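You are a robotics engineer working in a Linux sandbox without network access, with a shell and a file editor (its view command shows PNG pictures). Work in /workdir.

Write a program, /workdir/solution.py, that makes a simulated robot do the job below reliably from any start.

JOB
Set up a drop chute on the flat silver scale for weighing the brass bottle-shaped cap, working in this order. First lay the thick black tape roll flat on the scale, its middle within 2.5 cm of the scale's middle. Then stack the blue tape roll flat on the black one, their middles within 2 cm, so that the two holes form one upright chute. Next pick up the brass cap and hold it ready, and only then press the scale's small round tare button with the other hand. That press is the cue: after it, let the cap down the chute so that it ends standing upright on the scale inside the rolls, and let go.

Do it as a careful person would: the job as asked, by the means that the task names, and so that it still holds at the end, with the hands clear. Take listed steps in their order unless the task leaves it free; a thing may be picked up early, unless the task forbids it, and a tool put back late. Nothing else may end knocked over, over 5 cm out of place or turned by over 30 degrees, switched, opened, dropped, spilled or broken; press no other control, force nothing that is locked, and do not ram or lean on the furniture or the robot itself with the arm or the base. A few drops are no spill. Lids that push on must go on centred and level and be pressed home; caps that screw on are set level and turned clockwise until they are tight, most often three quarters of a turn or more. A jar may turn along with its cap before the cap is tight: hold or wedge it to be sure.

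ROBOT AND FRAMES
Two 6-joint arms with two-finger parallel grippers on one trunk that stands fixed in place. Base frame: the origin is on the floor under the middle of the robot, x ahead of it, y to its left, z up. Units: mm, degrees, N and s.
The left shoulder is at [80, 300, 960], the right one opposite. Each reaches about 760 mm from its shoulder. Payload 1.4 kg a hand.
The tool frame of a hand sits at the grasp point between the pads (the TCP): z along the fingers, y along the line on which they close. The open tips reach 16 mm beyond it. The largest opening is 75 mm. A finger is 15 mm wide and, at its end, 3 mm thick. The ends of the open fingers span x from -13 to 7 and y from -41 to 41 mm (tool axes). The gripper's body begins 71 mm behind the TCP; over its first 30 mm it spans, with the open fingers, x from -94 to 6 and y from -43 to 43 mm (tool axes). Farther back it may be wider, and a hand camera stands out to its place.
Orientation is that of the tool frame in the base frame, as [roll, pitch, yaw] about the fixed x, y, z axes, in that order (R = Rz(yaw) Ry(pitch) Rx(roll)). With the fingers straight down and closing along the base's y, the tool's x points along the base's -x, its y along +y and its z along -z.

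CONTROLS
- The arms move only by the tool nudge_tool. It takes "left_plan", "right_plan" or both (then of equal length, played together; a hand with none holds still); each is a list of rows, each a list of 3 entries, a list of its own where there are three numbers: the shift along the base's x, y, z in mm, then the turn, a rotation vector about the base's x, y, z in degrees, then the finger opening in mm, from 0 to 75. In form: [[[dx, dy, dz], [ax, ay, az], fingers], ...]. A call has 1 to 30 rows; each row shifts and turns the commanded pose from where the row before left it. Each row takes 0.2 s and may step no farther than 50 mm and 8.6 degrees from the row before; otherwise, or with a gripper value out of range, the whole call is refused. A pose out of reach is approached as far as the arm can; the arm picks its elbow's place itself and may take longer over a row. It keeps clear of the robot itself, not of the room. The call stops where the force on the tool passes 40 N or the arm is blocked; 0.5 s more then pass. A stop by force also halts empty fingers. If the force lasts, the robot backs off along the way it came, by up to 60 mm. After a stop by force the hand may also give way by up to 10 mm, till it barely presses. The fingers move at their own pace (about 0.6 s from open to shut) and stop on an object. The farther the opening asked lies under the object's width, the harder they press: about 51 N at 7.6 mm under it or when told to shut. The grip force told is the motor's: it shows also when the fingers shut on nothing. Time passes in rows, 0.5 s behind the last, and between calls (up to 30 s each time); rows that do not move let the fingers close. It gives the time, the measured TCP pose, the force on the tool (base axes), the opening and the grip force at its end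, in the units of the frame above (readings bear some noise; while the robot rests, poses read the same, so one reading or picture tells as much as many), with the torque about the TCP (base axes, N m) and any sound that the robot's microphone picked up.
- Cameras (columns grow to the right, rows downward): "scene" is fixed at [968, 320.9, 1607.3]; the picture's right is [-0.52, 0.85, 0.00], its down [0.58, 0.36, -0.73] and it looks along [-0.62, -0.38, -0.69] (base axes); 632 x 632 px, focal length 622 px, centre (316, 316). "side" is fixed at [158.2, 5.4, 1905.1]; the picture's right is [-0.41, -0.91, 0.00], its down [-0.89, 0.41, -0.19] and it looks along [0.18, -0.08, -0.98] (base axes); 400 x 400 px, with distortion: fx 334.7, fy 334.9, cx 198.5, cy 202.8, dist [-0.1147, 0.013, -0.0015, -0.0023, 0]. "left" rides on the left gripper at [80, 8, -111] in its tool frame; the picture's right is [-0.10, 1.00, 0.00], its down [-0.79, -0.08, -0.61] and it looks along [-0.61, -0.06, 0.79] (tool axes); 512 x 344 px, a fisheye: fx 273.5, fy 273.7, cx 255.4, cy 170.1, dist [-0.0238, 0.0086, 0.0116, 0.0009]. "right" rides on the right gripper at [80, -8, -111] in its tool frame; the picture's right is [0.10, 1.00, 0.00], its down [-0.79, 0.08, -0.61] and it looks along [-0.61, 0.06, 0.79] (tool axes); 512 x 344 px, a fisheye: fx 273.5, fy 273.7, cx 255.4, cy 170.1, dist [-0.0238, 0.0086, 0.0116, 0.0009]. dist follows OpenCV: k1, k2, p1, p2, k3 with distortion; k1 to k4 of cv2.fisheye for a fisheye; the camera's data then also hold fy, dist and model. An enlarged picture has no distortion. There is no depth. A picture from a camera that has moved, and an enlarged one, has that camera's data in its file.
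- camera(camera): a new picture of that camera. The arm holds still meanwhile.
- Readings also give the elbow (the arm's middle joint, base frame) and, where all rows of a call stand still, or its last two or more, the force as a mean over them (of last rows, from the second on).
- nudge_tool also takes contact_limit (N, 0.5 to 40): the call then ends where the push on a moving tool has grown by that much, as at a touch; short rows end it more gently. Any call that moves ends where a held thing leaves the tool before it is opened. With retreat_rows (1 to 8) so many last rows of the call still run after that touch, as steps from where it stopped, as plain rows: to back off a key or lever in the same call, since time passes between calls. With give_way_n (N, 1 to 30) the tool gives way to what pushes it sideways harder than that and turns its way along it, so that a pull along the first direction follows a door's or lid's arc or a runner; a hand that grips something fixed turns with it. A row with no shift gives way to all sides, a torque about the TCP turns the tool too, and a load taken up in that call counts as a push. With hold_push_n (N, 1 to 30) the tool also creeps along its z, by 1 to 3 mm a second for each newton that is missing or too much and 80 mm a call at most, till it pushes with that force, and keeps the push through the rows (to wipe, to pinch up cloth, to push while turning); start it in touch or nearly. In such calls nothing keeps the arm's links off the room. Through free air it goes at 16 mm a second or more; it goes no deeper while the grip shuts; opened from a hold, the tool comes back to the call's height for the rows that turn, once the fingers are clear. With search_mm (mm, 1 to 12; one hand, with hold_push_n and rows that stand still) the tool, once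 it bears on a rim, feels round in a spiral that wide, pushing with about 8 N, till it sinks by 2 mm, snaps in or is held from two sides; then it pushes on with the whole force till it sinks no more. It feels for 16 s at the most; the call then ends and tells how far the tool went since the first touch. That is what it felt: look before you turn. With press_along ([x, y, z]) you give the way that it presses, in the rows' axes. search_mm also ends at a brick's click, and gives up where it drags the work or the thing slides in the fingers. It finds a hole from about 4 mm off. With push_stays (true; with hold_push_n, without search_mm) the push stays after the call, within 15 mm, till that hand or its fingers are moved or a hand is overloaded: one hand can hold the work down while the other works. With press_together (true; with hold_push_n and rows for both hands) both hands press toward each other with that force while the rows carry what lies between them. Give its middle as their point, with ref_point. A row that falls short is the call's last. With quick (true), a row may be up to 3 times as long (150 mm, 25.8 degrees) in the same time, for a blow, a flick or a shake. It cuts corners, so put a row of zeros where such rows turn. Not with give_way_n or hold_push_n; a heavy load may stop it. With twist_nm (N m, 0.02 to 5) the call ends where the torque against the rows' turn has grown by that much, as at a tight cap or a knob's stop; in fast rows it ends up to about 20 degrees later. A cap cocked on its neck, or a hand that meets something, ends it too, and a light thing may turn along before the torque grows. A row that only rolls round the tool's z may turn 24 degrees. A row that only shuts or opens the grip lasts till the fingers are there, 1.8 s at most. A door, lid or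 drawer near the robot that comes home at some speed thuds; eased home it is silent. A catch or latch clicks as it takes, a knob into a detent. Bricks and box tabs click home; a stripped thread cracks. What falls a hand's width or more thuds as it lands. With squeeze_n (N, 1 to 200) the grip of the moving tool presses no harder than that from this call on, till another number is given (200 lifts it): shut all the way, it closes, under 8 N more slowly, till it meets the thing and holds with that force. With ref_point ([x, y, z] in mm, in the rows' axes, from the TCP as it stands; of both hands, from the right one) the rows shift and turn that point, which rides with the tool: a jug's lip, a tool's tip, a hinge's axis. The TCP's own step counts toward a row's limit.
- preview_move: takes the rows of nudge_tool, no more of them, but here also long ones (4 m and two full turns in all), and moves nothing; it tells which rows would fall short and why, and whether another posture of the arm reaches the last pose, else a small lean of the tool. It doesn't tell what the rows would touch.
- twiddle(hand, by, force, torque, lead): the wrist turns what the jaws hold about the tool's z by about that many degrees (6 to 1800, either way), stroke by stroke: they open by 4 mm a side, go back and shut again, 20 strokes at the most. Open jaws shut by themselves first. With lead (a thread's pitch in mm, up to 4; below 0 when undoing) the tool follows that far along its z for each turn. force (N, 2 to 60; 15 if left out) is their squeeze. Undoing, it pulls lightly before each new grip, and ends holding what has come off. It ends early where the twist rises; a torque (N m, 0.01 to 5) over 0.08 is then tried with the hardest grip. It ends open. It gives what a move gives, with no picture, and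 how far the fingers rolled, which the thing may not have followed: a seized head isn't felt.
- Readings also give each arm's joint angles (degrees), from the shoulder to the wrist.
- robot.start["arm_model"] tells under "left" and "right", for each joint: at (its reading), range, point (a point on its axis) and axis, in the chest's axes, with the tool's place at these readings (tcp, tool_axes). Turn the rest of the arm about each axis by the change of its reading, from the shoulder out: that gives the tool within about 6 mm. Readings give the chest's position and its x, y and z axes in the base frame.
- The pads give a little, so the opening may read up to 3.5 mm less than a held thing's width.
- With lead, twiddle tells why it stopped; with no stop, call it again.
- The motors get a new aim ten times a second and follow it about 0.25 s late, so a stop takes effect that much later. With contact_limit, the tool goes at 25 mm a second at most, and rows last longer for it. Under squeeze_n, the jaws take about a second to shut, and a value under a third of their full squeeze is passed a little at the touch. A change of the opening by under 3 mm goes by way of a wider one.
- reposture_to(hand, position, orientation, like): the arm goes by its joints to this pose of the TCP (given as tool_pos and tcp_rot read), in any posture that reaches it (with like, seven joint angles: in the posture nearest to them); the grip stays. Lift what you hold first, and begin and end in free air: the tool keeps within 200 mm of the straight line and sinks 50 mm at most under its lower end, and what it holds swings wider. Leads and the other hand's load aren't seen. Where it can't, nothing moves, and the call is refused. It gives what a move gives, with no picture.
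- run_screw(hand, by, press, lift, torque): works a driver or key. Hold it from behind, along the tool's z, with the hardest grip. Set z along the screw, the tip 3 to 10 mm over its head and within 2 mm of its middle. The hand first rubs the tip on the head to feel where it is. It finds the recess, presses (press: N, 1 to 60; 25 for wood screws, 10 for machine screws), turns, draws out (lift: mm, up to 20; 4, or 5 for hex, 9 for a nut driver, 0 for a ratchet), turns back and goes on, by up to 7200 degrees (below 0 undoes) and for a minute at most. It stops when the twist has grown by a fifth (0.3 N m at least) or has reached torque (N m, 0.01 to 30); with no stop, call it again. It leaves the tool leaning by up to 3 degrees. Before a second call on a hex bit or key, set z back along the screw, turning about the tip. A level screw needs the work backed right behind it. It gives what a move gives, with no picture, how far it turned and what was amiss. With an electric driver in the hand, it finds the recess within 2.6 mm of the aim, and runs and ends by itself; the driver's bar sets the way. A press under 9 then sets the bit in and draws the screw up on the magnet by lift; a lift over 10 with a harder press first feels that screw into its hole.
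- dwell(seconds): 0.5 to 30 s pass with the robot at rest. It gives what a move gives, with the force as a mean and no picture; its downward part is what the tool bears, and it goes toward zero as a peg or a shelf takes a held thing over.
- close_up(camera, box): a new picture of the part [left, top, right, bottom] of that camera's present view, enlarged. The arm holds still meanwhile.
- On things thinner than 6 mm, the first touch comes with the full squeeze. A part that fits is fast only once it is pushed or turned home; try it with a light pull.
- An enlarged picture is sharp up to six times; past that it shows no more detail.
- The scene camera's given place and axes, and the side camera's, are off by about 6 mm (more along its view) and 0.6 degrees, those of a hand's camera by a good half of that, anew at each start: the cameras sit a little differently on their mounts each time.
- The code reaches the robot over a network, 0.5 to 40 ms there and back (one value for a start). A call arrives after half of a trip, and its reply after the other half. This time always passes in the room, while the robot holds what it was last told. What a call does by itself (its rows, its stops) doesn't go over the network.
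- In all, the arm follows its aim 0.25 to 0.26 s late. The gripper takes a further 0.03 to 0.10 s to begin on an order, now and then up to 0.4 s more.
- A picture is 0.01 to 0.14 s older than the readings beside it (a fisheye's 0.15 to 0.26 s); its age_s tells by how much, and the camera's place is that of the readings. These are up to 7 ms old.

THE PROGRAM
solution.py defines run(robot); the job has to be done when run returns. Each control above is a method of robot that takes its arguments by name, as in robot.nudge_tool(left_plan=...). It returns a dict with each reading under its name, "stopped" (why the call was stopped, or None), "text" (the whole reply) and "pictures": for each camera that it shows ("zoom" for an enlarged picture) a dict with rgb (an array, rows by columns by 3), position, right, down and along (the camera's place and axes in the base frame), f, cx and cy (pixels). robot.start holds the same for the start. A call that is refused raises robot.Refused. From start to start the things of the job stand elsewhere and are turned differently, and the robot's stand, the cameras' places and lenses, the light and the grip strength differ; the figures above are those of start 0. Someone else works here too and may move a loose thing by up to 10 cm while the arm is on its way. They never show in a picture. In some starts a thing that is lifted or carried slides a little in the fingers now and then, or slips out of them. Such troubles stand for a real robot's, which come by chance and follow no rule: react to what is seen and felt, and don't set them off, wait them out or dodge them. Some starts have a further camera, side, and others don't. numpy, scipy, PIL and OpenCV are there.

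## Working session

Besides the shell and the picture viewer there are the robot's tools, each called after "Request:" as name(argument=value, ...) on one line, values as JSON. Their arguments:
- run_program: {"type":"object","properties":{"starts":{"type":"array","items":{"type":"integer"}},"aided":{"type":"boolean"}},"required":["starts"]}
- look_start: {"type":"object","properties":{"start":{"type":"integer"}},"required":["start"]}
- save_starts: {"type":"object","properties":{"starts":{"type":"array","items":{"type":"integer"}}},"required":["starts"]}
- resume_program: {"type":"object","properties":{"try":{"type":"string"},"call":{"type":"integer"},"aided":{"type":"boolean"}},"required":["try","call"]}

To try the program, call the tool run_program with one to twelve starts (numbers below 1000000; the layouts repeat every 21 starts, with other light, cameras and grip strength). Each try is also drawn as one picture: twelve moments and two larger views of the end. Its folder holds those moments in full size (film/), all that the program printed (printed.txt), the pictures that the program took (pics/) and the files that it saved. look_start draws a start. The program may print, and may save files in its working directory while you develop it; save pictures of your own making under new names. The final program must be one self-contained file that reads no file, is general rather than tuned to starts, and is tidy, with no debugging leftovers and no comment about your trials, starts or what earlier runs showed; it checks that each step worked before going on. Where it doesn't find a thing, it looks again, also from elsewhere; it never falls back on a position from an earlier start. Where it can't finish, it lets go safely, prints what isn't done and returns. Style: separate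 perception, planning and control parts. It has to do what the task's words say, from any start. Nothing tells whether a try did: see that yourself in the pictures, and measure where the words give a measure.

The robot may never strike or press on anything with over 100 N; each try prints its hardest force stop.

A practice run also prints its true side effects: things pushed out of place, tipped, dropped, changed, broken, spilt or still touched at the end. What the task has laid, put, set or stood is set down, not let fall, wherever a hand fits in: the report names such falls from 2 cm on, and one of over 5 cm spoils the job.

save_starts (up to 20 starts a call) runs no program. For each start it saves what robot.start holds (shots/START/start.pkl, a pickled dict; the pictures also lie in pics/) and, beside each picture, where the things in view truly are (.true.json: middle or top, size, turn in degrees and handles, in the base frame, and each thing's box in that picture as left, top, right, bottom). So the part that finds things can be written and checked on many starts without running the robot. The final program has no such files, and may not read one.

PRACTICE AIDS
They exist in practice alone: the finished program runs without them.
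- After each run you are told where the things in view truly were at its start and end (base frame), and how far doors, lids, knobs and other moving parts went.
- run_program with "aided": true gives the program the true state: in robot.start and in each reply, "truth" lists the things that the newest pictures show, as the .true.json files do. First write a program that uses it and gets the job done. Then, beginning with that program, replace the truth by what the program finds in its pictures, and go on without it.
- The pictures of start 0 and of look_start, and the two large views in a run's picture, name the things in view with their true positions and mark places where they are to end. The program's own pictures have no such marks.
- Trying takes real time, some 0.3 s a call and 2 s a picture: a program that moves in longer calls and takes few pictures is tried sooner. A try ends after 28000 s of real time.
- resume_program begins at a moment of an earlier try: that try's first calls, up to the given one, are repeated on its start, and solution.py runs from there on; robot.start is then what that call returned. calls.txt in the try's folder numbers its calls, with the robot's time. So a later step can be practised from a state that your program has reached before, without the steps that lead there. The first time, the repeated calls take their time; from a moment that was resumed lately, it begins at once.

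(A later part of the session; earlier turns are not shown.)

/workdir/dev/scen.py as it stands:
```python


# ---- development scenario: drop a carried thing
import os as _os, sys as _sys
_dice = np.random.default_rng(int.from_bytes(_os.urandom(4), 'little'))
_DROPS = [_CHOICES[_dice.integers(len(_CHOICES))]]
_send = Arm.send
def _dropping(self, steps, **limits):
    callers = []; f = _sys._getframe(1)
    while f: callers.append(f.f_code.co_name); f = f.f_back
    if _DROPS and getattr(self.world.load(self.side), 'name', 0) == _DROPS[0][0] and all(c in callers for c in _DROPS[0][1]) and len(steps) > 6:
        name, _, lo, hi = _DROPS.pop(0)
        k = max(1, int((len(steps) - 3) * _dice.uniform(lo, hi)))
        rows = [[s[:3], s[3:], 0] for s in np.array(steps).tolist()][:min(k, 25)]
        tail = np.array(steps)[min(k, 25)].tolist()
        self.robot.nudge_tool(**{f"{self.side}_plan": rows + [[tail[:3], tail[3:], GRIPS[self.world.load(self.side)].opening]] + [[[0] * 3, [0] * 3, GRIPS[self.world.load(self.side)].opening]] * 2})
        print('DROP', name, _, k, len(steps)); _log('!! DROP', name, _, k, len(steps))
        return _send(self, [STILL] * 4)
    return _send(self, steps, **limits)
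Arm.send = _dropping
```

Request:
run_program(starts=[0,1,2,3,4,6,9,10,12,13,16,17], aided=true)

```text
start 0: the program ran to its end; ended at 291 s after 194 calls; force stops 0; side effects: none; picture: runs/018_start0/film.png
truly, at the start (base frame, mm): duct tape middle [405.0, 224.0, 924.0], turned 127.0 degrees; parts scale middle [464.0, -65.0, 909.0], turned 155.0 degrees; masking tape middle [500.0, -328.0, 912.0], turned 108.0 degrees; brass master cap middle [636.0, 132.0, 939.0], turned -125.0 degrees; parts scale tare button middle [450.0, 36.0, 919.0], slid to -0.0 (shut 0.0, open 2.0); ring lift switch middle [360.0, 640.0, 987.0], turned to 0.0 degrees (shut 0.0, open 60.0); left start button middle [635.0, 205.0, 962.0], slid to -0.0 (shut 0.0, open 4.0); gauge plunger middle [395.0, -790.0, 1152.0], slid to -0.0 (shut 0.0, open 32.0); right start button middle [635.0, -305.0, 962.0], slid to -0.0 (shut 0.0, open 4.0); red light switch middle [360.0, 740.0, 987.0], turned to 60.0 degrees (shut 0.0, open 60.0)
truly, at the end (base frame, mm): duct tape middle [464.0, -66.0, 942.0], turned 94.0 degrees; parts scale middle [464.0, -65.0, 909.0], turned 155.0 degrees; masking tape middle [466.0, -64.0, 978.0], turned 138.0 degrees; brass master cap middle [468.0, -66.0, 957.0], turned -151.0 degrees; parts scale tare button middle [450.0, 36.0, 919.0], slid to -0.0 (shut 0.0, open 2.0); ring lift switch middle [360.0, 640.0, 987.0], turned to 0.0 degrees (shut 0.0, open 60.0); right start button middle [635.0, -305.0, 962.0], slid to -0.0 (shut 0.0, open 4.0); left start button middle [635.0, 205.0, 962.0], slid to -0.0 (shut 0.0, open 4.0); red light switch middle [360.0, 740.0, 987.0], turned to 60.0 degrees (shut 0.0, open 60.0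); pocket tray middle [668.0, -510.0, 915.0], turned -93.0 degrees
truly, parts that move: parts scale tare button slides from 0 (shut) to 2 (open) mm: -0 at the start, -0 to 2 on the way, -0 at the end; ring lift switch turns from 0 (shut) to 60 (open) degrees: 0 at the start, 0 to 0 on the way, 0 at the end; left start button slides from 0 (shut) to 4 (open) mm: -0 at the start, -0 to -0 on the way, -0 at the end; gauge plunger slides from 0 (shut) to 32 (open) mm: -0 at the start, -0 to -0 on the way, -0 at the end; right start button slides from 0 (shut) to 4 (open) mm: -0 at the start, -0 to -0 on the way, -0 at the end; red light switch turns from 0 (shut) to 60 (open) degrees: 60 at the start, 60 to 60 on the way, 60 at the end
DROP brass cap ['hold_ready'] 15 25
Setback: the brass cap has slipped out of the fingers.
Done: the cap stands upright in the chute on the tared scale.
calls 194 real 403

start 1: the program ran to its end; ended at 325 s after 219 calls; force stops 0; side effects: none; picture: runs/018_start1/film.png
truly, at the start (base frame, mm): duct tape middle [551.0, 209.0, 924.0], turned -71.0 degrees; parts scale middle [520.0, 29.0, 909.0], turned -90.0 degrees; masking tape middle [525.0, -161.0, 912.0], turned 85.0 degrees; brass master cap middle [672.0, 138.0, 939.0], turned -89.0 degrees; parts scale tare button middle [434.0, -26.0, 919.0], slid to -0.0 (shut 0.0, open 2.0); pocket tray middle [718.0, -260.0, 915.0], turned -93.0 degrees; left start button middle [685.0, 455.0, 962.0], slid to -0.0 (shut 0.0, open 4.0)
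truly, at the end (base frame, mm): duct tape middle [520.0, 28.0, 942.0], turned -88.0 degrees; parts scale middle [520.0, 29.0, 909.0], turned -90.0 degrees; masking tape middle [520.0, 29.0, 978.0], turned 101.0 degrees; brass master cap middle [521.0, 27.0, 957.0], turned -106.0 degrees; parts scale tare button middle [434.0, -26.0, 919.0], slid to -0.0 (shut 0.0, open 2.0); gauge plunger middle [445.0, -540.0, 1152.0], slid to -0.0 (shut 0.0, open 32.0); left start button middle [685.0, 455.0, 962.0], slid to -0.0 (shut 0.0, open 4.0)
truly, parts that move: parts scale tare button slides from 0 (shut) to 2 (open) mm: -0 at the start, -0 to 2 on the way, -0 at the end; left start button slides from 0 (shut) to 4 (open) mm: -0 at the start, -0 to -0 on the way, -0 at the end; gauge plunger slides from 0 (shut) to 32 (open) mm: -0 at the start, -0 to -0 on the way, -0 at the end; right start button slides from 0 (shut) to 4 (open) mm: -0 at the start, -0 to -0 on the way, -0 at the end
DROP brass cap ['set_down', 'descend'] 3 10
Setback: the brass cap has slipped out of the fingers.
Done: the cap stands upright in the chute on the tared scale.
calls 219 real 436

start 2: the program ran to its end; ended at 487 s after 326 calls; force stops 0; side effects: none; picture: runs/018_start2/film.png
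truly, at the start (base frame, mm): duct tape middle [453.0, 164.0, 924.0], turned 94.0 degrees; parts scale middle [518.0, -100.0, 909.0], turned -82.0 degrees; masking tape middle [516.0, -300.0, 912.0], turned -94.0 degrees; brass master cap middle [655.0, 129.0, 939.0], turned -138.0 degrees; parts scale tare button middle [440.0, -166.0, 919.0], slid to -0.0 (shut 0.0, open 2.0); left start button middle [685.0, 255.0, 962.0], slid to -0.0 (shut 0.0, open 4.0); right start button middle [685.0, -255.0, 962.0], slid to -0.0 (shut 0.0, open 4.0); count button middle [290.0, 690.0, 984.0], slid to -0.0 (shut 0.0, open 4.0); ring lift switch middle [410.0, 690.0, 987.0], turned to 0.0 degrees (shut 0.0, open 60.0); pocket tray middle [718.0, -460.0, 915.0], turned -93.0 degrees
truly, at the end (base frame, mm): duct tape middle [518.0, -102.0, 942.0], turned 75.0 degrees; parts scale middle [518.0, -100.0, 909.0], turned -82.0 degrees; masking tape middle [520.0, -101.0, 978.0], turned -74.0 degrees; brass master cap middle [523.0, -99.0, 957.0], turned 151.0 degrees; parts scale tare button middle [440.0, -166.0, 919.0], slid to -0.0 (shut 0.0, open 2.0); count button middle [290.0, 690.0, 984.0], slid to -0.0 (shut 0.0, open 4.0); ring lift switch middle [410.0, 690.0, 987.0], turned to 0.0 degrees (shut 0.0, open 60.0); gauge plunger middle [445.0, -740.0, 1152.0], slid to -0.0 (shut 0.0, open 32.0); park button middle [290.0, 760.0, 984.0], slid to -0.0 (shut 0.0, open 4.0); right start button middle [685.0, -255.0, 962.0], slid to -0.0 (shut 0.0, open 4.0); left start button middle [685.0, 255.0, 962.0], slid to -0.0 (shut 0.0, open 4.0)
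truly, parts that move: parts scale tare button slides from 0 (shut) to 2 (open) mm: -0 at the start, -0 to 2 on the way, -0 at the end; left start button slides from 0 (shut) to 4 (open) mm: -0 at the start, -0 to -0 on the way, -0 at the end; right start button slides from 0 (shut) to 4 (open) mm: -0 at the start, -0 to -0 on the way, -0 at the end; count button slides from 0 (shut) to 4 (open) mm: -0 at the start, -0 to -0 on the way, -0 at the end; ring lift switch turns from 0 (shut) to 60 (open) degrees: 0 at the start, 0 to 0 on the way, 0 at the end; park button slides from 0 (shut) to 4 (open) mm: -0 at the start, -0 to -0 on the way, -0 at the end; gauge plunger slides from 0 (shut) to 32 (open) mm: -0 at the start, -0 to -0 on the way, -0 at the end
DROP brass cap ['hold_ready'] 2 13
Setback: the brass cap has slipped out of the fingers.
Setback: the brass cap has slipped out of the fingers.
Setback: the left hand was stopped in row 1 (left hand): the held thing left the tool; the commanded pose is now the measured one.
Setback: the fingers do not come to rest at the brass cap.
Done: the cap stands upright in the chute on the tared scale.
calls 326 real 585

start 3: the program ran to its end; ended at 284 s after 188 calls; force stops 0; side effects: none; picture: runs/018_start3/film.png
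truly, at the start (base frame, mm): duct tape middle [522.0, 449.0, 924.0], turned 103.0 degrees; parts scale middle [487.0, 117.0, 909.0], turned 175.0 degrees; masking tape middle [473.0, -150.0, 912.0], turned 175.0 degrees; brass master cap middle [533.0, 298.0, 939.0], turned -80.0 degrees; parts scale tare button middle [440.0, 208.0, 919.0], slid to -0.0 (shut 0.0, open 2.0); count button middle [290.0, 690.0, 984.0], slid to -0.0 (shut 0.0, open 4.0); park button middle [290.0, 760.0, 984.0], slid to -0.0 (shut 0.0, open 4.0); ring lift switch middle [410.0, 690.0, 987.0], turned to 0.0 degrees (shut 0.0, open 60.0); red light switch middle [410.0, 790.0, 987.0], turned to 60.0 degrees (shut 0.0, open 60.0); right start button middle [685.0, -255.0, 962.0], slid to -0.0 (shut 0.0, open 4.0); pocket tray middle [718.0, -460.0, 915.0], turned -93.0 degrees; air pressure knob middle [410.0, 900.0, 986.0], turned to 180.0 degrees (shut 0.0, open 270.0)
truly, at the end (base frame, mm): duct tape middle [487.0, 116.0, 942.0], turned 65.0 degrees; parts scale middle [487.0, 117.0, 909.0], turned 175.0 degrees; masking tape middle [489.0, 117.0, 978.0], turned -156.0 degrees; brass master cap middle [490.0, 115.0, 957.0], turned -102.0 degrees; parts scale tare button middle [440.0, 208.0, 919.0], slid to -0.0 (shut 0.0, open 2.0); count button middle [290.0, 690.0, 984.0], slid to -0.0 (shut 0.0, open 4.0); ring lift switch middle [410.0, 690.0, 987.0], turned to 0.0 degrees (shut 0.0, open 60.0); park button middle [290.0, 760.0, 984.0], slid to -0.0 (shut 0.0, open 4.0); gauge plunger middle [445.0, -740.0, 1152.0], slid to -0.0 (shut 0.0, open 32.0); left start button middle [685.0, 255.0, 962.0], slid to -0.0 (shut 0.0, open 4.0); right start button middle [685.0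, -255.0, 962.0], slid to -0.0 (shut 0.0, open 4.0)
truly, parts that move: parts scale tare button slides from 0 (shut) to 2 (open) mm: -0 at the start, -0 to 2 on the way, -0 at the end; count button slides from 0 (shut) to 4 (open) mm: -0 at the start, -0 to -0 on the way, -0 at the end; park button slides from 0 (shut) to 4 (open) mm: -0 at the start, -0 to -0 on the way, -0 at the end; ring lift switch turns from 0 (shut) to 60 (open) degrees: 0 at the start, 0 to 0 on the way, 0 at the end; red light switch turns from 0 (shut) to 60 (open) degrees: 60 at the start, 60 to 60 on the way, 60 at the end; right start button slides from 0 (shut) to 4 (open) mm: -0 at the start, -0 to -0 on the way, -0 at the end; air pressure knob turns from 0 (shut) to 270 (open) degrees: 180 at the start, 180 to 180 on the way, 180 at the end; left start button slides from 0 (shut) to 4 (open) mm: -0 at the start, -0 to -0 on the way, -0 at the end
DROP brass cap ['pick_up'] 3 8
Setback: the brass cap has slipped out of the fingers.
Done: the cap stands upright in the chute on the tared scale.
calls 188 real 407

start 4: the program ran to its end; ended at 393 s after 264 calls; force stops 0; side effects: none; picture: runs/018_start4/film.png
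truly, at the start (base frame, mm): duct tape middle [427.0, 258.0, 924.0], turned -176.0 degrees; parts scale middle [529.0, -50.0, 909.0], turned -90.0 degrees; masking tape middle [511.0, -257.0, 912.0], turned -122.0 degrees; brass master cap middle [618.0, 110.0, 939.0], turned -40.0 degrees; parts scale tare button middle [443.0, -105.0, 919.0], slid to -0.0 (shut 0.0, open 2.0); right start button middle [685.0, -255.0, 962.0], slid to -0.0 (shut 0.0, open 4.0); left start button middle [685.0, 255.0, 962.0], slid to -0.0 (shut 0.0, open 4.0); pocket tray middle [718.0, -460.0, 915.0], turned -93.0 degrees
truly, at the end (base frame, mm): duct tape middle [530.0, -51.0, 942.0], turned 159.0 degrees; parts scale middle [529.0, -50.0, 909.0], turned -90.0 degrees; masking tape middle [530.0, -50.0, 978.0], turned -103.0 degrees; brass master cap middle [538.0, -55.0, 957.0], turned 53.0 degrees; parts scale tare button middle [443.0, -105.0, 919.0], slid to -0.0 (shut 0.0, open 2.0); ring lift switch middle [410.0, 690.0, 987.0], turned to 0.0 degrees (shut 0.0, open 60.0); gauge plunger middle [445.0, -740.0, 1152.0], slid to -0.0 (shut 0.0, open 32.0); left start button middle [685.0, 255.0, 962.0], slid to -0.0 (shut 0.0, open 4.0); right start button middle [685.0, -255.0, 962.0], slid to -0.0 (shut 0.0, open 4.0)
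truly, parts that move: parts scale tare button slides from 0 (shut) to 2 (open) mm: -0 at the start, -0 to 2 on the way, -0 at the end; right start button slides from 0 (shut) to 4 (open) mm: -0 at the start, -0 to -0 on the way, -0 at the end; left start button slides from 0 (shut) to 4 (open) mm: -0 at the start, -0 to -0 on the way, -0 at the end; ring lift switch turns from 0 (shut) to 60 (open) degrees: 0 at the start, 0 to 0 on the way, 0 at the end; gauge plunger slides from 0 (shut) to 32 (open) mm: -0 at the start, -0 to -0 on the way, -0 at the end; count button slides from 0 (shut) to 4 (open) mm: -0 at the start, -0 to -0 on the way, -0 at the end
DROP brass cap ['set_down', 'travel'] 9 24
Setback: the brass cap has slipped out of the fingers.
Done: the cap stands upright in the chute on the tared scale.
calls 264 real 499

start 6: the program ran to its end; ended at 286 s after 192 calls; force stops 0; side effects: none; picture: runs/018_start6/film.png
truly, at the start (base frame, mm): duct tape middle [433.0, 470.0, 924.0], turned 135.0 degrees; parts scale middle [421.0, 186.0, 909.0], turned 12.0 degrees; masking tape middle [389.0, -147.0, 912.0], turned 158.0 degrees; brass master cap middle [594.0, 440.0, 939.0], turned -38.0 degrees; parts scale tare button middle [493.0, 113.0, 919.0], slid to -0.0 (shut 0.0, open 2.0); gauge plunger middle [395.0, -740.0, 1152.0], slid to -0.0 (shut 0.0, open 32.0); left start button middle [635.0, 255.0, 962.0], slid to -0.0 (shut 0.0, open 4.0); count button middle [240.0, 690.0, 984.0], slid to -0.0 (shut 0.0, open 4.0); ring lift switch middle [360.0, 690.0, 987.0], turned to 0.0 degrees (shut 0.0, open 60.0)
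truly, at the end (base frame, mm): duct tape middle [422.0, 186.0, 942.0], turned 90.0 degrees; parts scale middle [421.0, 186.0, 909.0], turned 12.0 degrees; masking tape middle [423.0, 186.0, 978.0], turned -152.0 degrees; brass master cap middle [424.0, 185.0, 957.0], turned -70.0 degrees; parts scale tare button middle [493.0, 113.0, 919.0], slid to -0.0 (shut 0.0, open 2.0); count button middle [240.0, 690.0, 984.0], slid to -0.0 (shut 0.0, open 4.0); ring lift switch middle [360.0, 690.0, 987.0], turned to 0.0 degrees (shut 0.0, open 60.0); left start button middle [635.0, 255.0, 962.0], slid to -0.0 (shut 0.0, open 4.0); right start button middle [635.0, -255.0, 962.0], slid to -0.0 (shut 0.0, open 4.0); gauge plunger middle [395.0, -740.0, 1152.0], slid to -0.0 (shut 0.0, open 32.0); park button middle [240.0, 760.0, 984.0], slid to -0.0 (shut 0.0, open 4.0); pocket tray middle [668.0, -460.0, 915.0], turned -93.0 degrees; red light switch middle [360.0, 790.0, 987.0], turned to 60.0 degrees (shut 0.0, open 60.0)
truly, parts that move: parts scale tare button slides from 0 (shut) to 2 (open) mm: -0 at the start, -0 to 2 on the way, -0 at the end; gauge plunger slides from 0 (shut) to 32 (open) mm: -0 at the start, -0 to -0 on the way, -0 at the end; left start button slides from 0 (shut) to 4 (open) mm: -0 at the start, -0 to -0 on the way, -0 at the end; count button slides from 0 (shut) to 4 (open) mm: -0 at the start, -0 to -0 on the way, -0 at the end; ring lift switch turns from 0 (shut) to 60 (open) degrees: 0 at the start, 0 to 0 on the way, 0 at the end; park button slides from 0 (shut) to 4 (open) mm: -0 at the start, -0 to -0 on the way, -0 at the end; red light switch turns from 0 (shut) to 60 (open) degrees: 60 at the start, 60 to 60 on the way, 60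 at the end; right start button slides from 0 (shut) to 4 (open) mm: -0 at the start, -0 to -0 on the way, -0 at the end
DROP blue roll ['set_down', 'travel'] 15 25
Setback: the blue roll has slipped out of the fingers.
Done: the cap stands upright in the chute on the tared scale.
calls 192 real 426

start 9: the program ran to its end; ended at 515 s after 344 calls; force stops 0; side effects: none; picture: runs/018_start9/film.png
truly, at the start (base frame, mm): duct tape middle [514.0, 382.0, 924.0], turned 104.0 degrees; parts scale middle [542.0, 138.0, 909.0], turned -158.0 degrees; masking tape middle [567.0, -90.0, 912.0], turned -52.0 degrees; brass master cap middle [661.0, 371.0, 939.0], turned -27.0 degrees; parts scale tare button middle [459.0, 197.0, 919.0], slid to -0.0 (shut 0.0, open 2.0); count button middle [290.0, 690.0, 984.0], slid to -0.0 (shut 0.0, open 4.0); park button middle [290.0, 760.0, 984.0], slid to -0.0 (shut 0.0, open 4.0); ring lift switch middle [410.0, 690.0, 987.0], turned to 0.0 degrees (shut 0.0, open 60.0); load button middle [290.0, 830.0, 984.0], slid to -0.0 (shut 0.0, open 4.0); red light switch middle [410.0, 790.0, 987.0], turned to 60.0 degrees (shut 0.0, open 60.0); right start button middle [685.0, -255.0, 962.0], slid to -0.0 (shut 0.0, open 4.0); lane dial middle [290.0, 926.0, 986.0], turned to 0.0 degrees (shut 0.0, open 150.0); pocket tray middle [718.0, -460.0, 915.0], turned -93.0 degrees; air pressure knob middle [410.0, 900.0, 986.0], turned to 180.0 degrees (shut 0.0, open 270.0)
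truly, at the end (base frame, mm): duct tape middle [543.0, 138.0, 942.0], turned 37.0 degrees; parts scale middle [542.0, 138.0, 909.0], turned -158.0 degrees; masking tape middle [546.0, 138.0, 978.0], turned -28.0 degrees; brass master cap middle [546.0, 136.0, 957.0], turned -90.0 degrees; parts scale tare button middle [459.0, 197.0, 919.0], slid to -0.0 (shut 0.0, open 2.0); ring lift switch middle [410.0, 690.0, 987.0], turned to 0.0 degrees (shut 0.0, open 60.0); gauge plunger middle [445.0, -740.0, 1152.0], slid to -0.0 (shut 0.0, open 32.0); left start button middle [685.0, 255.0, 962.0], slid to -0.0 (shut 0.0, open 4.0); right start button middle [685.0, -255.0, 962.0], slid to -0.0 (shut 0.0, open 4.0)
truly, parts that move: parts scale tare button slides from 0 (shut) to 2 (open) mm: -0 at the start, -0 to 2 on the way, -0 at the end; count button slides from 0 (shut) to 4 (open) mm: -0 at the start, -0 to -0 on the way, -0 at the end; park button slides from 0 (shut) to 4 (open) mm: -0 at the start, -0 to -0 on the way, -0 at the end; ring lift switch turns from 0 (shut) to 60 (open) degrees: 0 at the start, 0 to 0 on the way, 0 at the end; load button slides from 0 (shut) to 4 (open) mm: -0 at the start, -0 to -0 on the way, -0 at the end; red light switch turns from 0 (shut) to 60 (open) degrees: 60 at the start, 60 to 60 on the way, 60 at the end; right start button slides from 0 (shut) to 4 (open) mm: -0 at the start, -0 to -0 on the way, -0 at the end; lane dial turns from 0 (shut) to 150 (open) degrees: 0 at the start, 0 to 0 on the way, 0 at the end
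Setback: the black roll has moved.
Setback: the black roll has slipped out of the fingers.
DROP brass cap ['pick_up'] 4 9
Setback: the brass cap has slipped out of the fingers.
Setback: the brass cap has slipped out of the fingers.
Setback: the brass cap has slipped out of the fingers.
Done: the cap stands upright in the chute on the tared scale.
calls 344 real 624

start 10: the program ran to its end; ended at 443 s after 299 calls; force stops 0; side effects: none; picture: runs/018_start10/film.png
truly, at the start (base frame, mm): duct tape middle [497.0, 145.0, 924.0], turned -85.0 degrees; parts scale middle [564.0, -95.0, 909.0], turned -76.0 degrees; masking tape middle [512.0, -278.0, 912.0], turned -85.0 degrees; brass master cap middle [619.0, 151.0, 939.0], turned 33.0 degrees; parts scale tare button middle [494.0, -169.0, 919.0], slid to -0.0 (shut 0.0, open 2.0); right start button middle [685.0, -255.0, 962.0], slid to -0.0 (shut 0.0, open 4.0); left start button middle [685.0, 255.0, 962.0], slid to -0.0 (shut 0.0, open 4.0); pocket tray middle [718.0, -460.0, 915.0], turned -93.0 degrees
truly, at the end (base frame, mm): duct tape middle [565.0, -97.0, 942.0], turned -134.0 degrees; parts scale middle [564.0, -95.0, 909.0], turned -76.0 degrees; masking tape middle [566.0, -97.0, 978.0], turned -22.0 degrees; brass master cap middle [566.0, -98.0, 957.0], turned 6.0 degrees; parts scale tare button middle [494.0, -169.0, 919.0], slid to -0.0 (shut 0.0, open 2.0); ring lift switch middle [410.0, 690.0, 987.0], turned to 0.0 degrees (shut 0.0, open 60.0); gauge plunger middle [445.0, -740.0, 1152.0], slid to -0.0 (shut 0.0, open 32.0); left start button middle [685.0, 255.0, 962.0], slid to -0.0 (shut 0.0, open 4.0); right start button middle [685.0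, -255.0, 962.0], slid to -0.0 (shut 0.0, open 4.0)
truly, parts that move: parts scale tare button slides from 0 (shut) to 2 (open) mm: -0 at the start, -0 to 2 on the way, -0 at the end; right start button slides from 0 (shut) to 4 (open) mm: -0 at the start, -0 to -0 on the way, -0 at the end; left start button slides from 0 (shut) to 4 (open) mm: -0 at the start, -0 to -0 on the way, -0 at the end; ring lift switch turns from 0 (shut) to 60 (open) degrees: 0 at the start, 0 to 0 on the way, 0 at the end; gauge plunger slides from 0 (shut) to 32 (open) mm: -0 at the start, -0 to -0 on the way, -0 at the end; count button slides from 0 (shut) to 4 (open) mm: -0 at the start, -0 to -0 on the way, -0 at the end; park button slides from 0 (shut) to 4 (open) mm: -0 at the start, -0 to -0 on the way, -0 at the end
Setback: the black roll has slipped out of the fingers.
Setback: the black roll has slipped out of the fingers.
Setback: the black roll has slipped out of the fingers.
Setback: the blue roll has moved.
DROP blue roll ['set_down', 'travel'] 12 21
Setback: the blue roll has slipped out of the fingers.
Done: the cap stands upright in the chute on the tared scale.
calls 299 real 551

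start 12: the program ran to its end; ended at 320 s after 225 calls; force stops 0; side effects: cap master tipped; picture: runs/018_start12/film.png
truly, at the start (base frame, mm): duct tape middle [476.0, 373.0, 924.0], turned 109.0 degrees; parts scale middle [495.0, 107.0, 909.0], turned -178.0 degrees; masking tape middle [542.0, -84.0, 912.0], turned -2.0 degrees; brass master cap middle [676.0, 201.0, 939.0], turned 28.0 degrees; parts scale tare button middle [437.0, 191.0, 919.0], slid to -0.0 (shut 0.0, open 2.0); count button middle [290.0, 690.0, 984.0], slid to -0.0 (shut 0.0, open 4.0); ring lift switch middle [410.0, 690.0, 987.0], turned to 0.0 degrees (shut 0.0, open 60.0); red light switch middle [410.0, 790.0, 987.0], turned to 60.0 degrees (shut 0.0, open 60.0); right start button middle [685.0, -255.0, 962.0], slid to -0.0 (shut 0.0, open 4.0); pocket tray middle [718.0, -460.0, 915.0], turned -93.0 degrees
truly, at the end (base frame, mm): duct tape middle [541.0, -84.0, 924.0], turned 70.0 degrees; parts scale middle [495.0, 107.0, 909.0], turned -178.0 degrees; masking tape middle [483.0, 320.0, 912.0], turned 25.0 degrees; brass master cap middle [607.0, 186.0, 918.0], turned 149.0 degrees; parts scale tare button middle [437.0, 191.0, 919.0], slid to -0.0 (shut 0.0, open 2.0); count button middle [290.0, 690.0, 984.0], slid to -0.0 (shut 0.0, open 4.0); ring lift switch middle [410.0, 690.0, 987.0], turned to 0.0 degrees (shut 0.0, open 60.0); gauge plunger middle [445.0, -740.0, 1152.0], slid to -0.0 (shut 0.0, open 32.0); right start button middle [685.0, -255.0, 962.0], slid to -0.0 (shut 0.0, open 4.0); left start button middle [685.0, 255.0, 962.0], slid to -0.0 (shut 0.0, open 4.0)
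truly, parts that move: parts scale tare button slides from 0 (shut) to 2 (open) mm: -0 at the start, -0 to -0 on the way, -0 at the end; count button slides from 0 (shut) to 4 (open) mm: -0 at the start, -0 to -0 on the way, -0 at the end; ring lift switch turns from 0 (shut) to 60 (open) degrees: 0 at the start, 0 to 0 on the way, 0 at the end; red light switch turns from 0 (shut) to 60 (open) degrees: 60 at the start, 60 to 60 on the way, 60 at the end; right start button slides from 0 (shut) to 4 (open) mm: -0 at the start, -0 to -0 on the way, -0 at the end; left start button slides from 0 (shut) to 4 (open) mm: -0 at the start, -0 to -0 on the way, -0 at the end; gauge plunger slides from 0 (shut) to 32 (open) mm: -0 at the start, -0 to -0 on the way, -0 at the end; park button slides from 0 (shut) to 4 (open) mm: -0 at the start, -0 to -0 on the way, -0 at the end
Setback: the black roll has moved.
DROP brass cap ['pick_up'] 4 9
Setback: the brass cap has slipped out of the fingers.
Setback: no grip reaches the fallen cap.
Setback: no grip reaches the fallen cap.
Setback: no grip reaches the fallen cap.
Setback: no grip reaches the fallen cap.
Setback: no grip reaches the fallen cap.
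Not done: laying the black roll on the scale; stacking the blue roll on the black one; taring the scale and letting the cap down the chute.
calls 225 real 462

start 13: the program ran to its end; ended at 390 s after 259 calls; force stops 0; side effects: cap master was dropped, not set down; picture: runs/018_start13/film.png
truly, at the start (base frame, mm): duct tape middle [534.0, 384.0, 924.0], turned -138.0 degrees; parts scale middle [411.0, 35.0, 909.0], turned -178.0 degrees; masking tape middle [517.0, -178.0, 912.0], turned 172.0 degrees; brass master cap middle [699.0, 146.0, 939.0], turned -122.0 degrees; parts scale tare button middle [353.0, 119.0, 919.0], slid to -0.0 (shut 0.0, open 2.0); gauge plunger middle [395.0, -590.0, 1152.0], slid to -0.0 (shut 0.0, open 32.0); count button middle [240.0, 840.0, 984.0], slid to -0.0 (shut 0.0, open 4.0); ring lift switch middle [360.0, 840.0, 987.0], turned to 0.0 degrees (shut 0.0, open 60.0); park button middle [240.0, 910.0, 984.0], slid to -0.0 (shut 0.0, open 4.0); left start button middle [635.0, 405.0, 962.0], slid to -0.0 (shut 0.0, open 4.0)
truly, at the end (base frame, mm): duct tape middle [412.0, 33.0, 942.0], turned -154.0 degrees; parts scale middle [411.0, 35.0, 909.0], turned -178.0 degrees; masking tape middle [412.0, 35.0, 978.0], turned -161.0 degrees; brass master cap middle [415.0, 37.0, 957.0], turned -165.0 degrees; parts scale tare button middle [353.0, 119.0, 919.0], slid to -0.0 (shut 0.0, open 2.0); gauge plunger middle [395.0, -590.0, 1152.0], slid to -0.0 (shut 0.0, open 32.0); left start button middle [635.0, 405.0, 962.0], slid to -0.0 (shut 0.0, open 4.0); pocket tray middle [668.0, -310.0, 915.0], turned -93.0 degrees; right start button middle [635.0, -105.0, 962.0], slid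 to -0.0 (shut 0.0, open 4.0)
truly, parts that move: parts scale tare button slides from 0 (shut) to 2 (open) mm: -0 at the start, -0 to 2 on the way, -0 at the end; gauge plunger slides from 0 (shut) to 32 (open) mm: -0 at the start, -0 to -0 on the way, -0 at the end; count button slides from 0 (shut) to 4 (open) mm: -0 at the start, -0 to -0 on the way, -0 at the end; ring lift switch turns from 0 (shut) to 60 (open) degrees: 0 at the start, 0 to 0 on the way, 0 at the end; park button slides from 0 (shut) to 4 (open) mm: -0 at the start, -0 to -0 on the way, -0 at the end; left start button slides from 0 (shut) to 4 (open) mm: -0 at the start, -0 to -0 on the way, -0 at the end; right start button slides from 0 (shut) to 4 (open) mm: -0 at the start, -0 to -0 on the way, -0 at the end
Setback: the black roll has slipped out of the fingers.
DROP brass cap ['set_down', 'descend'] 2 7
Setback: the brass cap has slipped out of the fingers.
Done: the cap stands upright in the chute on the tared scale.
calls 259 real 504

start 16: the program ran to its end; ended at 294 s after 195 calls; force stops 0; side effects: none; picture: runs/018_start16/film.png
truly, at the start (base frame, mm): duct tape middle [610.0, 198.0, 924.0], turned 55.0 degrees; parts scale middle [482.0, -77.0, 909.0], turned -127.0 degrees; masking tape middle [452.0, -341.0, 912.0], turned -81.0 degrees; brass master cap middle [672.0, -7.0, 939.0], turned 104.0 degrees; parts scale tare button middle [380.0, -70.0, 919.0], slid to -0.0 (shut 0.0, open 2.0); count button middle [290.0, 490.0, 984.0], slid to -0.0 (shut 0.0, open 4.0); ring lift switch middle [410.0, 490.0, 987.0], turned to 0.0 degrees (shut 0.0, open 60.0); park button middle [290.0, 560.0, 984.0], slid to -0.0 (shut 0.0, open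 4.0); load button middle [290.0, 630.0, 984.0], slid to -0.0 (shut 0.0, open 4.0); right start button middle [685.0, -455.0, 962.0], slid to -0.0 (shut 0.0, open 4.0); lane dial middle [290.0, 726.0, 986.0], turned to 0.0 degrees (shut 0.0, open 150.0)
truly, at the end (base frame, mm): duct tape middle [485.0, -76.0, 942.0], turned 11.0 degrees; parts scale middle [482.0, -77.0, 909.0], turned -127.0 degrees; masking tape middle [486.0, -72.0, 978.0], turned -44.0 degrees; brass master cap middle [488.0, -78.0, 957.0], turned 89.0 degrees; parts scale tare button middle [380.0, -70.0, 919.0], slid to -0.0 (shut 0.0, open 2.0); count button middle [290.0, 490.0, 984.0], slid to -0.0 (shut 0.0, open 4.0); ring lift switch middle [410.0, 490.0, 987.0], turned to 0.0 degrees (shut 0.0, open 60.0); park button middle [290.0, 560.0, 984.0], slid to -0.0 (shut 0.0, open 4.0); red light switch middle [410.0, 590.0, 987.0], turned to 60.0 degrees (shut 0.0, open 60.0); load button middle [290.0, 630.0, 984.0], slid to -0.0 (shut 0.0, open 4.0); air pressure knob middle [410.0, 700.0, 986.0], turned to 180.0 degrees (shut 0.0, open 270.0); lane dial middle [290.0, 726.0, 986.0], turned to 0.0 degrees (shut 0.0, open 150.0); right start button middle [685.0, -455.0, 962.0], slid to -0.0 (shut 0.0, open 4.0)
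truly, parts that move: parts scale tare button slides from 0 (shut) to 2 (open) mm: -0 at the start, -0 to 2 on the way, -0 at the end; count button slides from 0 (shut) to 4 (open) mm: -0 at the start, -0 to -0 on the way, -0 at the end; ring lift switch turns from 0 (shut) to 60 (open) degrees: 0 at the start, 0 to 0 on the way, 0 at the end; park button slides from 0 (shut) to 4 (open) mm: -0 at the start, -0 to -0 on the way, -0 at the end; load button slides from 0 (shut) to 4 (open) mm: -0 at the start, -0 to -0 on the way, -0 at the end; right start button slides from 0 (shut) to 4 (open) mm: -0 at the start, -0 to -0 on the way, -0 at the end; lane dial turns from 0 (shut) to 150 (open) degrees: 0 at the start, 0 to 0 on the way, 0 at the end; red light switch turns from 0 (shut) to 60 (open) degrees: 60 at the start, 60 to 60 on the way, 60 at the end
DROP black roll ['set_down', 'travel'] 17 25
Setback: the black roll has slipped out of the fingers.
Done: the cap stands upright in the chute on the tared scale.
calls 195 real 400

start 17: the program ran to its end; ended at 318 s after 222 calls; force stops 0; side effects: none; picture: runs/018_start17/film.png
truly, at the start (base frame, mm): duct tape middle [379.0, 234.0, 924.0], turned -97.0 degrees; parts scale middle [464.0, -12.0, 909.0], turned -87.0 degrees; masking tape middle [503.0, -316.0, 912.0], turned 180.0 degrees; brass master cap middle [682.0, 45.0, 939.0], turned 145.0 degrees; parts scale tare button middle [381.0, -71.0, 919.0], slid to -0.0 (shut 0.0, open 2.0); gauge plunger middle [395.0, -690.0, 1152.0], slid to -0.0 (shut 0.0, open 32.0); left start button middle [635.0, 305.0, 962.0], slid to -0.0 (shut 0.0, open 4.0); ring lift switch middle [360.0, 740.0, 987.0], turned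 to 0.0 degrees (shut 0.0, open 60.0)
truly, at the end (base frame, mm): duct tape middle [464.0, -14.0, 942.0], turned -128.0 degrees; parts scale middle [464.0, -12.0, 909.0], turned -87.0 degrees; masking tape middle [465.0, -11.0, 978.0], turned -146.0 degrees; brass master cap middle [466.0, -13.0, 957.0], turned 136.0 degrees; parts scale tare button middle [381.0, -71.0, 919.0], slid to -0.0 (shut 0.0, open 2.0); gauge plunger middle [395.0, -690.0, 1152.0], slid to -0.0 (shut 0.0, open 32.0); left start button middle [635.0, 305.0, 962.0], slid to -0.0 (shut 0.0, open 4.0); count button middle [240.0, 740.0, 984.0], slid to -0.0 (shut 0.0, open 4.0); ring lift switch middle [360.0, 740.0, 987.0], turned to 0.0 degrees (shut 0.0, open 60.0); right start button middle [635.0, -205.0, 962.0], slid to -0.0 (shut 0.0, open 4.0); pocket tray middle [668.0, -410.0, 915.0], turned -93.0 degrees
truly, parts that move: parts scale tare button slides from 0 (shut) to 2 (open) mm: -0 at the start, -0 to 2 on the way, -0 at the end; gauge plunger slides from 0 (shut) to 32 (open) mm: -0 at the start, -0 to -0 on the way, -0 at the end; left start button slides from 0 (shut) to 4 (open) mm: -0 at the start, -0 to -0 on the way, -0 at the end; ring lift switch turns from 0 (shut) to 60 (open) degrees: 0 at the start, 0 to 0 on the way, 0 at the end; right start button slides from 0 (shut) to 4 (open) mm: -0 at the start, -0 to -0 on the way, -0 at the end; count button slides from 0 (shut) to 4 (open) mm: -0 at the start, -0 to -0 on the way, -0 at the end
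DROP black roll ['set_down', 'travel'] 11 18
Setback: the black roll has slipped out of the fingers.
Done: the cap stands upright in the chute on the tared scale.
calls 222 real 465
```

```bash
cd /workdir; ls; ls runs | tail -30; wc -l src/*.py; cat dev/build.sh; cat dev/scen.sh
```

```text
__pycache__
dev
keep
pics
runs
shots
solution.py
src
start0
013_start3
013_start8
014_start15
015_start15
016_start11
016_start14
016_start18
016_start19
016_start21
016_start24
016_start3
016_start8
017_start1
017_start2
017_start4
017_start5
017_start6
017_start7
018_start0
018_start1
018_start10
018_start12
018_start13
018_start16
018_start17
018_start2
018_start3
018_start4
018_start6
018_start9
  441 src/a_geometry.py
  271 src/b_perception.py
  289 src/c_world.py
  245 src/d_planning.py
  185 src/e_control.py
  430 src/f_job.py
 1861 total
#!/bin/bash
cd /workdir; cat src/*.py > solution.py; [ "$1" = final ] || cat dev/hook.py >> solution.py; python -c "
import ast;ast.parse(open('/workdir/solution.py').read());exec(open('/workdir/solution.py').read())" && wc -l solution.py
#!/bin/bash
# usage: scen.sh "<python list of choices>" [extra python]
cd /workdir && dev/build.sh && echo "_CHOICES = $1" >> solution.py && cat dev/scen.py >> solution.py && echo "$2" >> solution.py && python -m py_compile solution.py && echo scenario ok
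```

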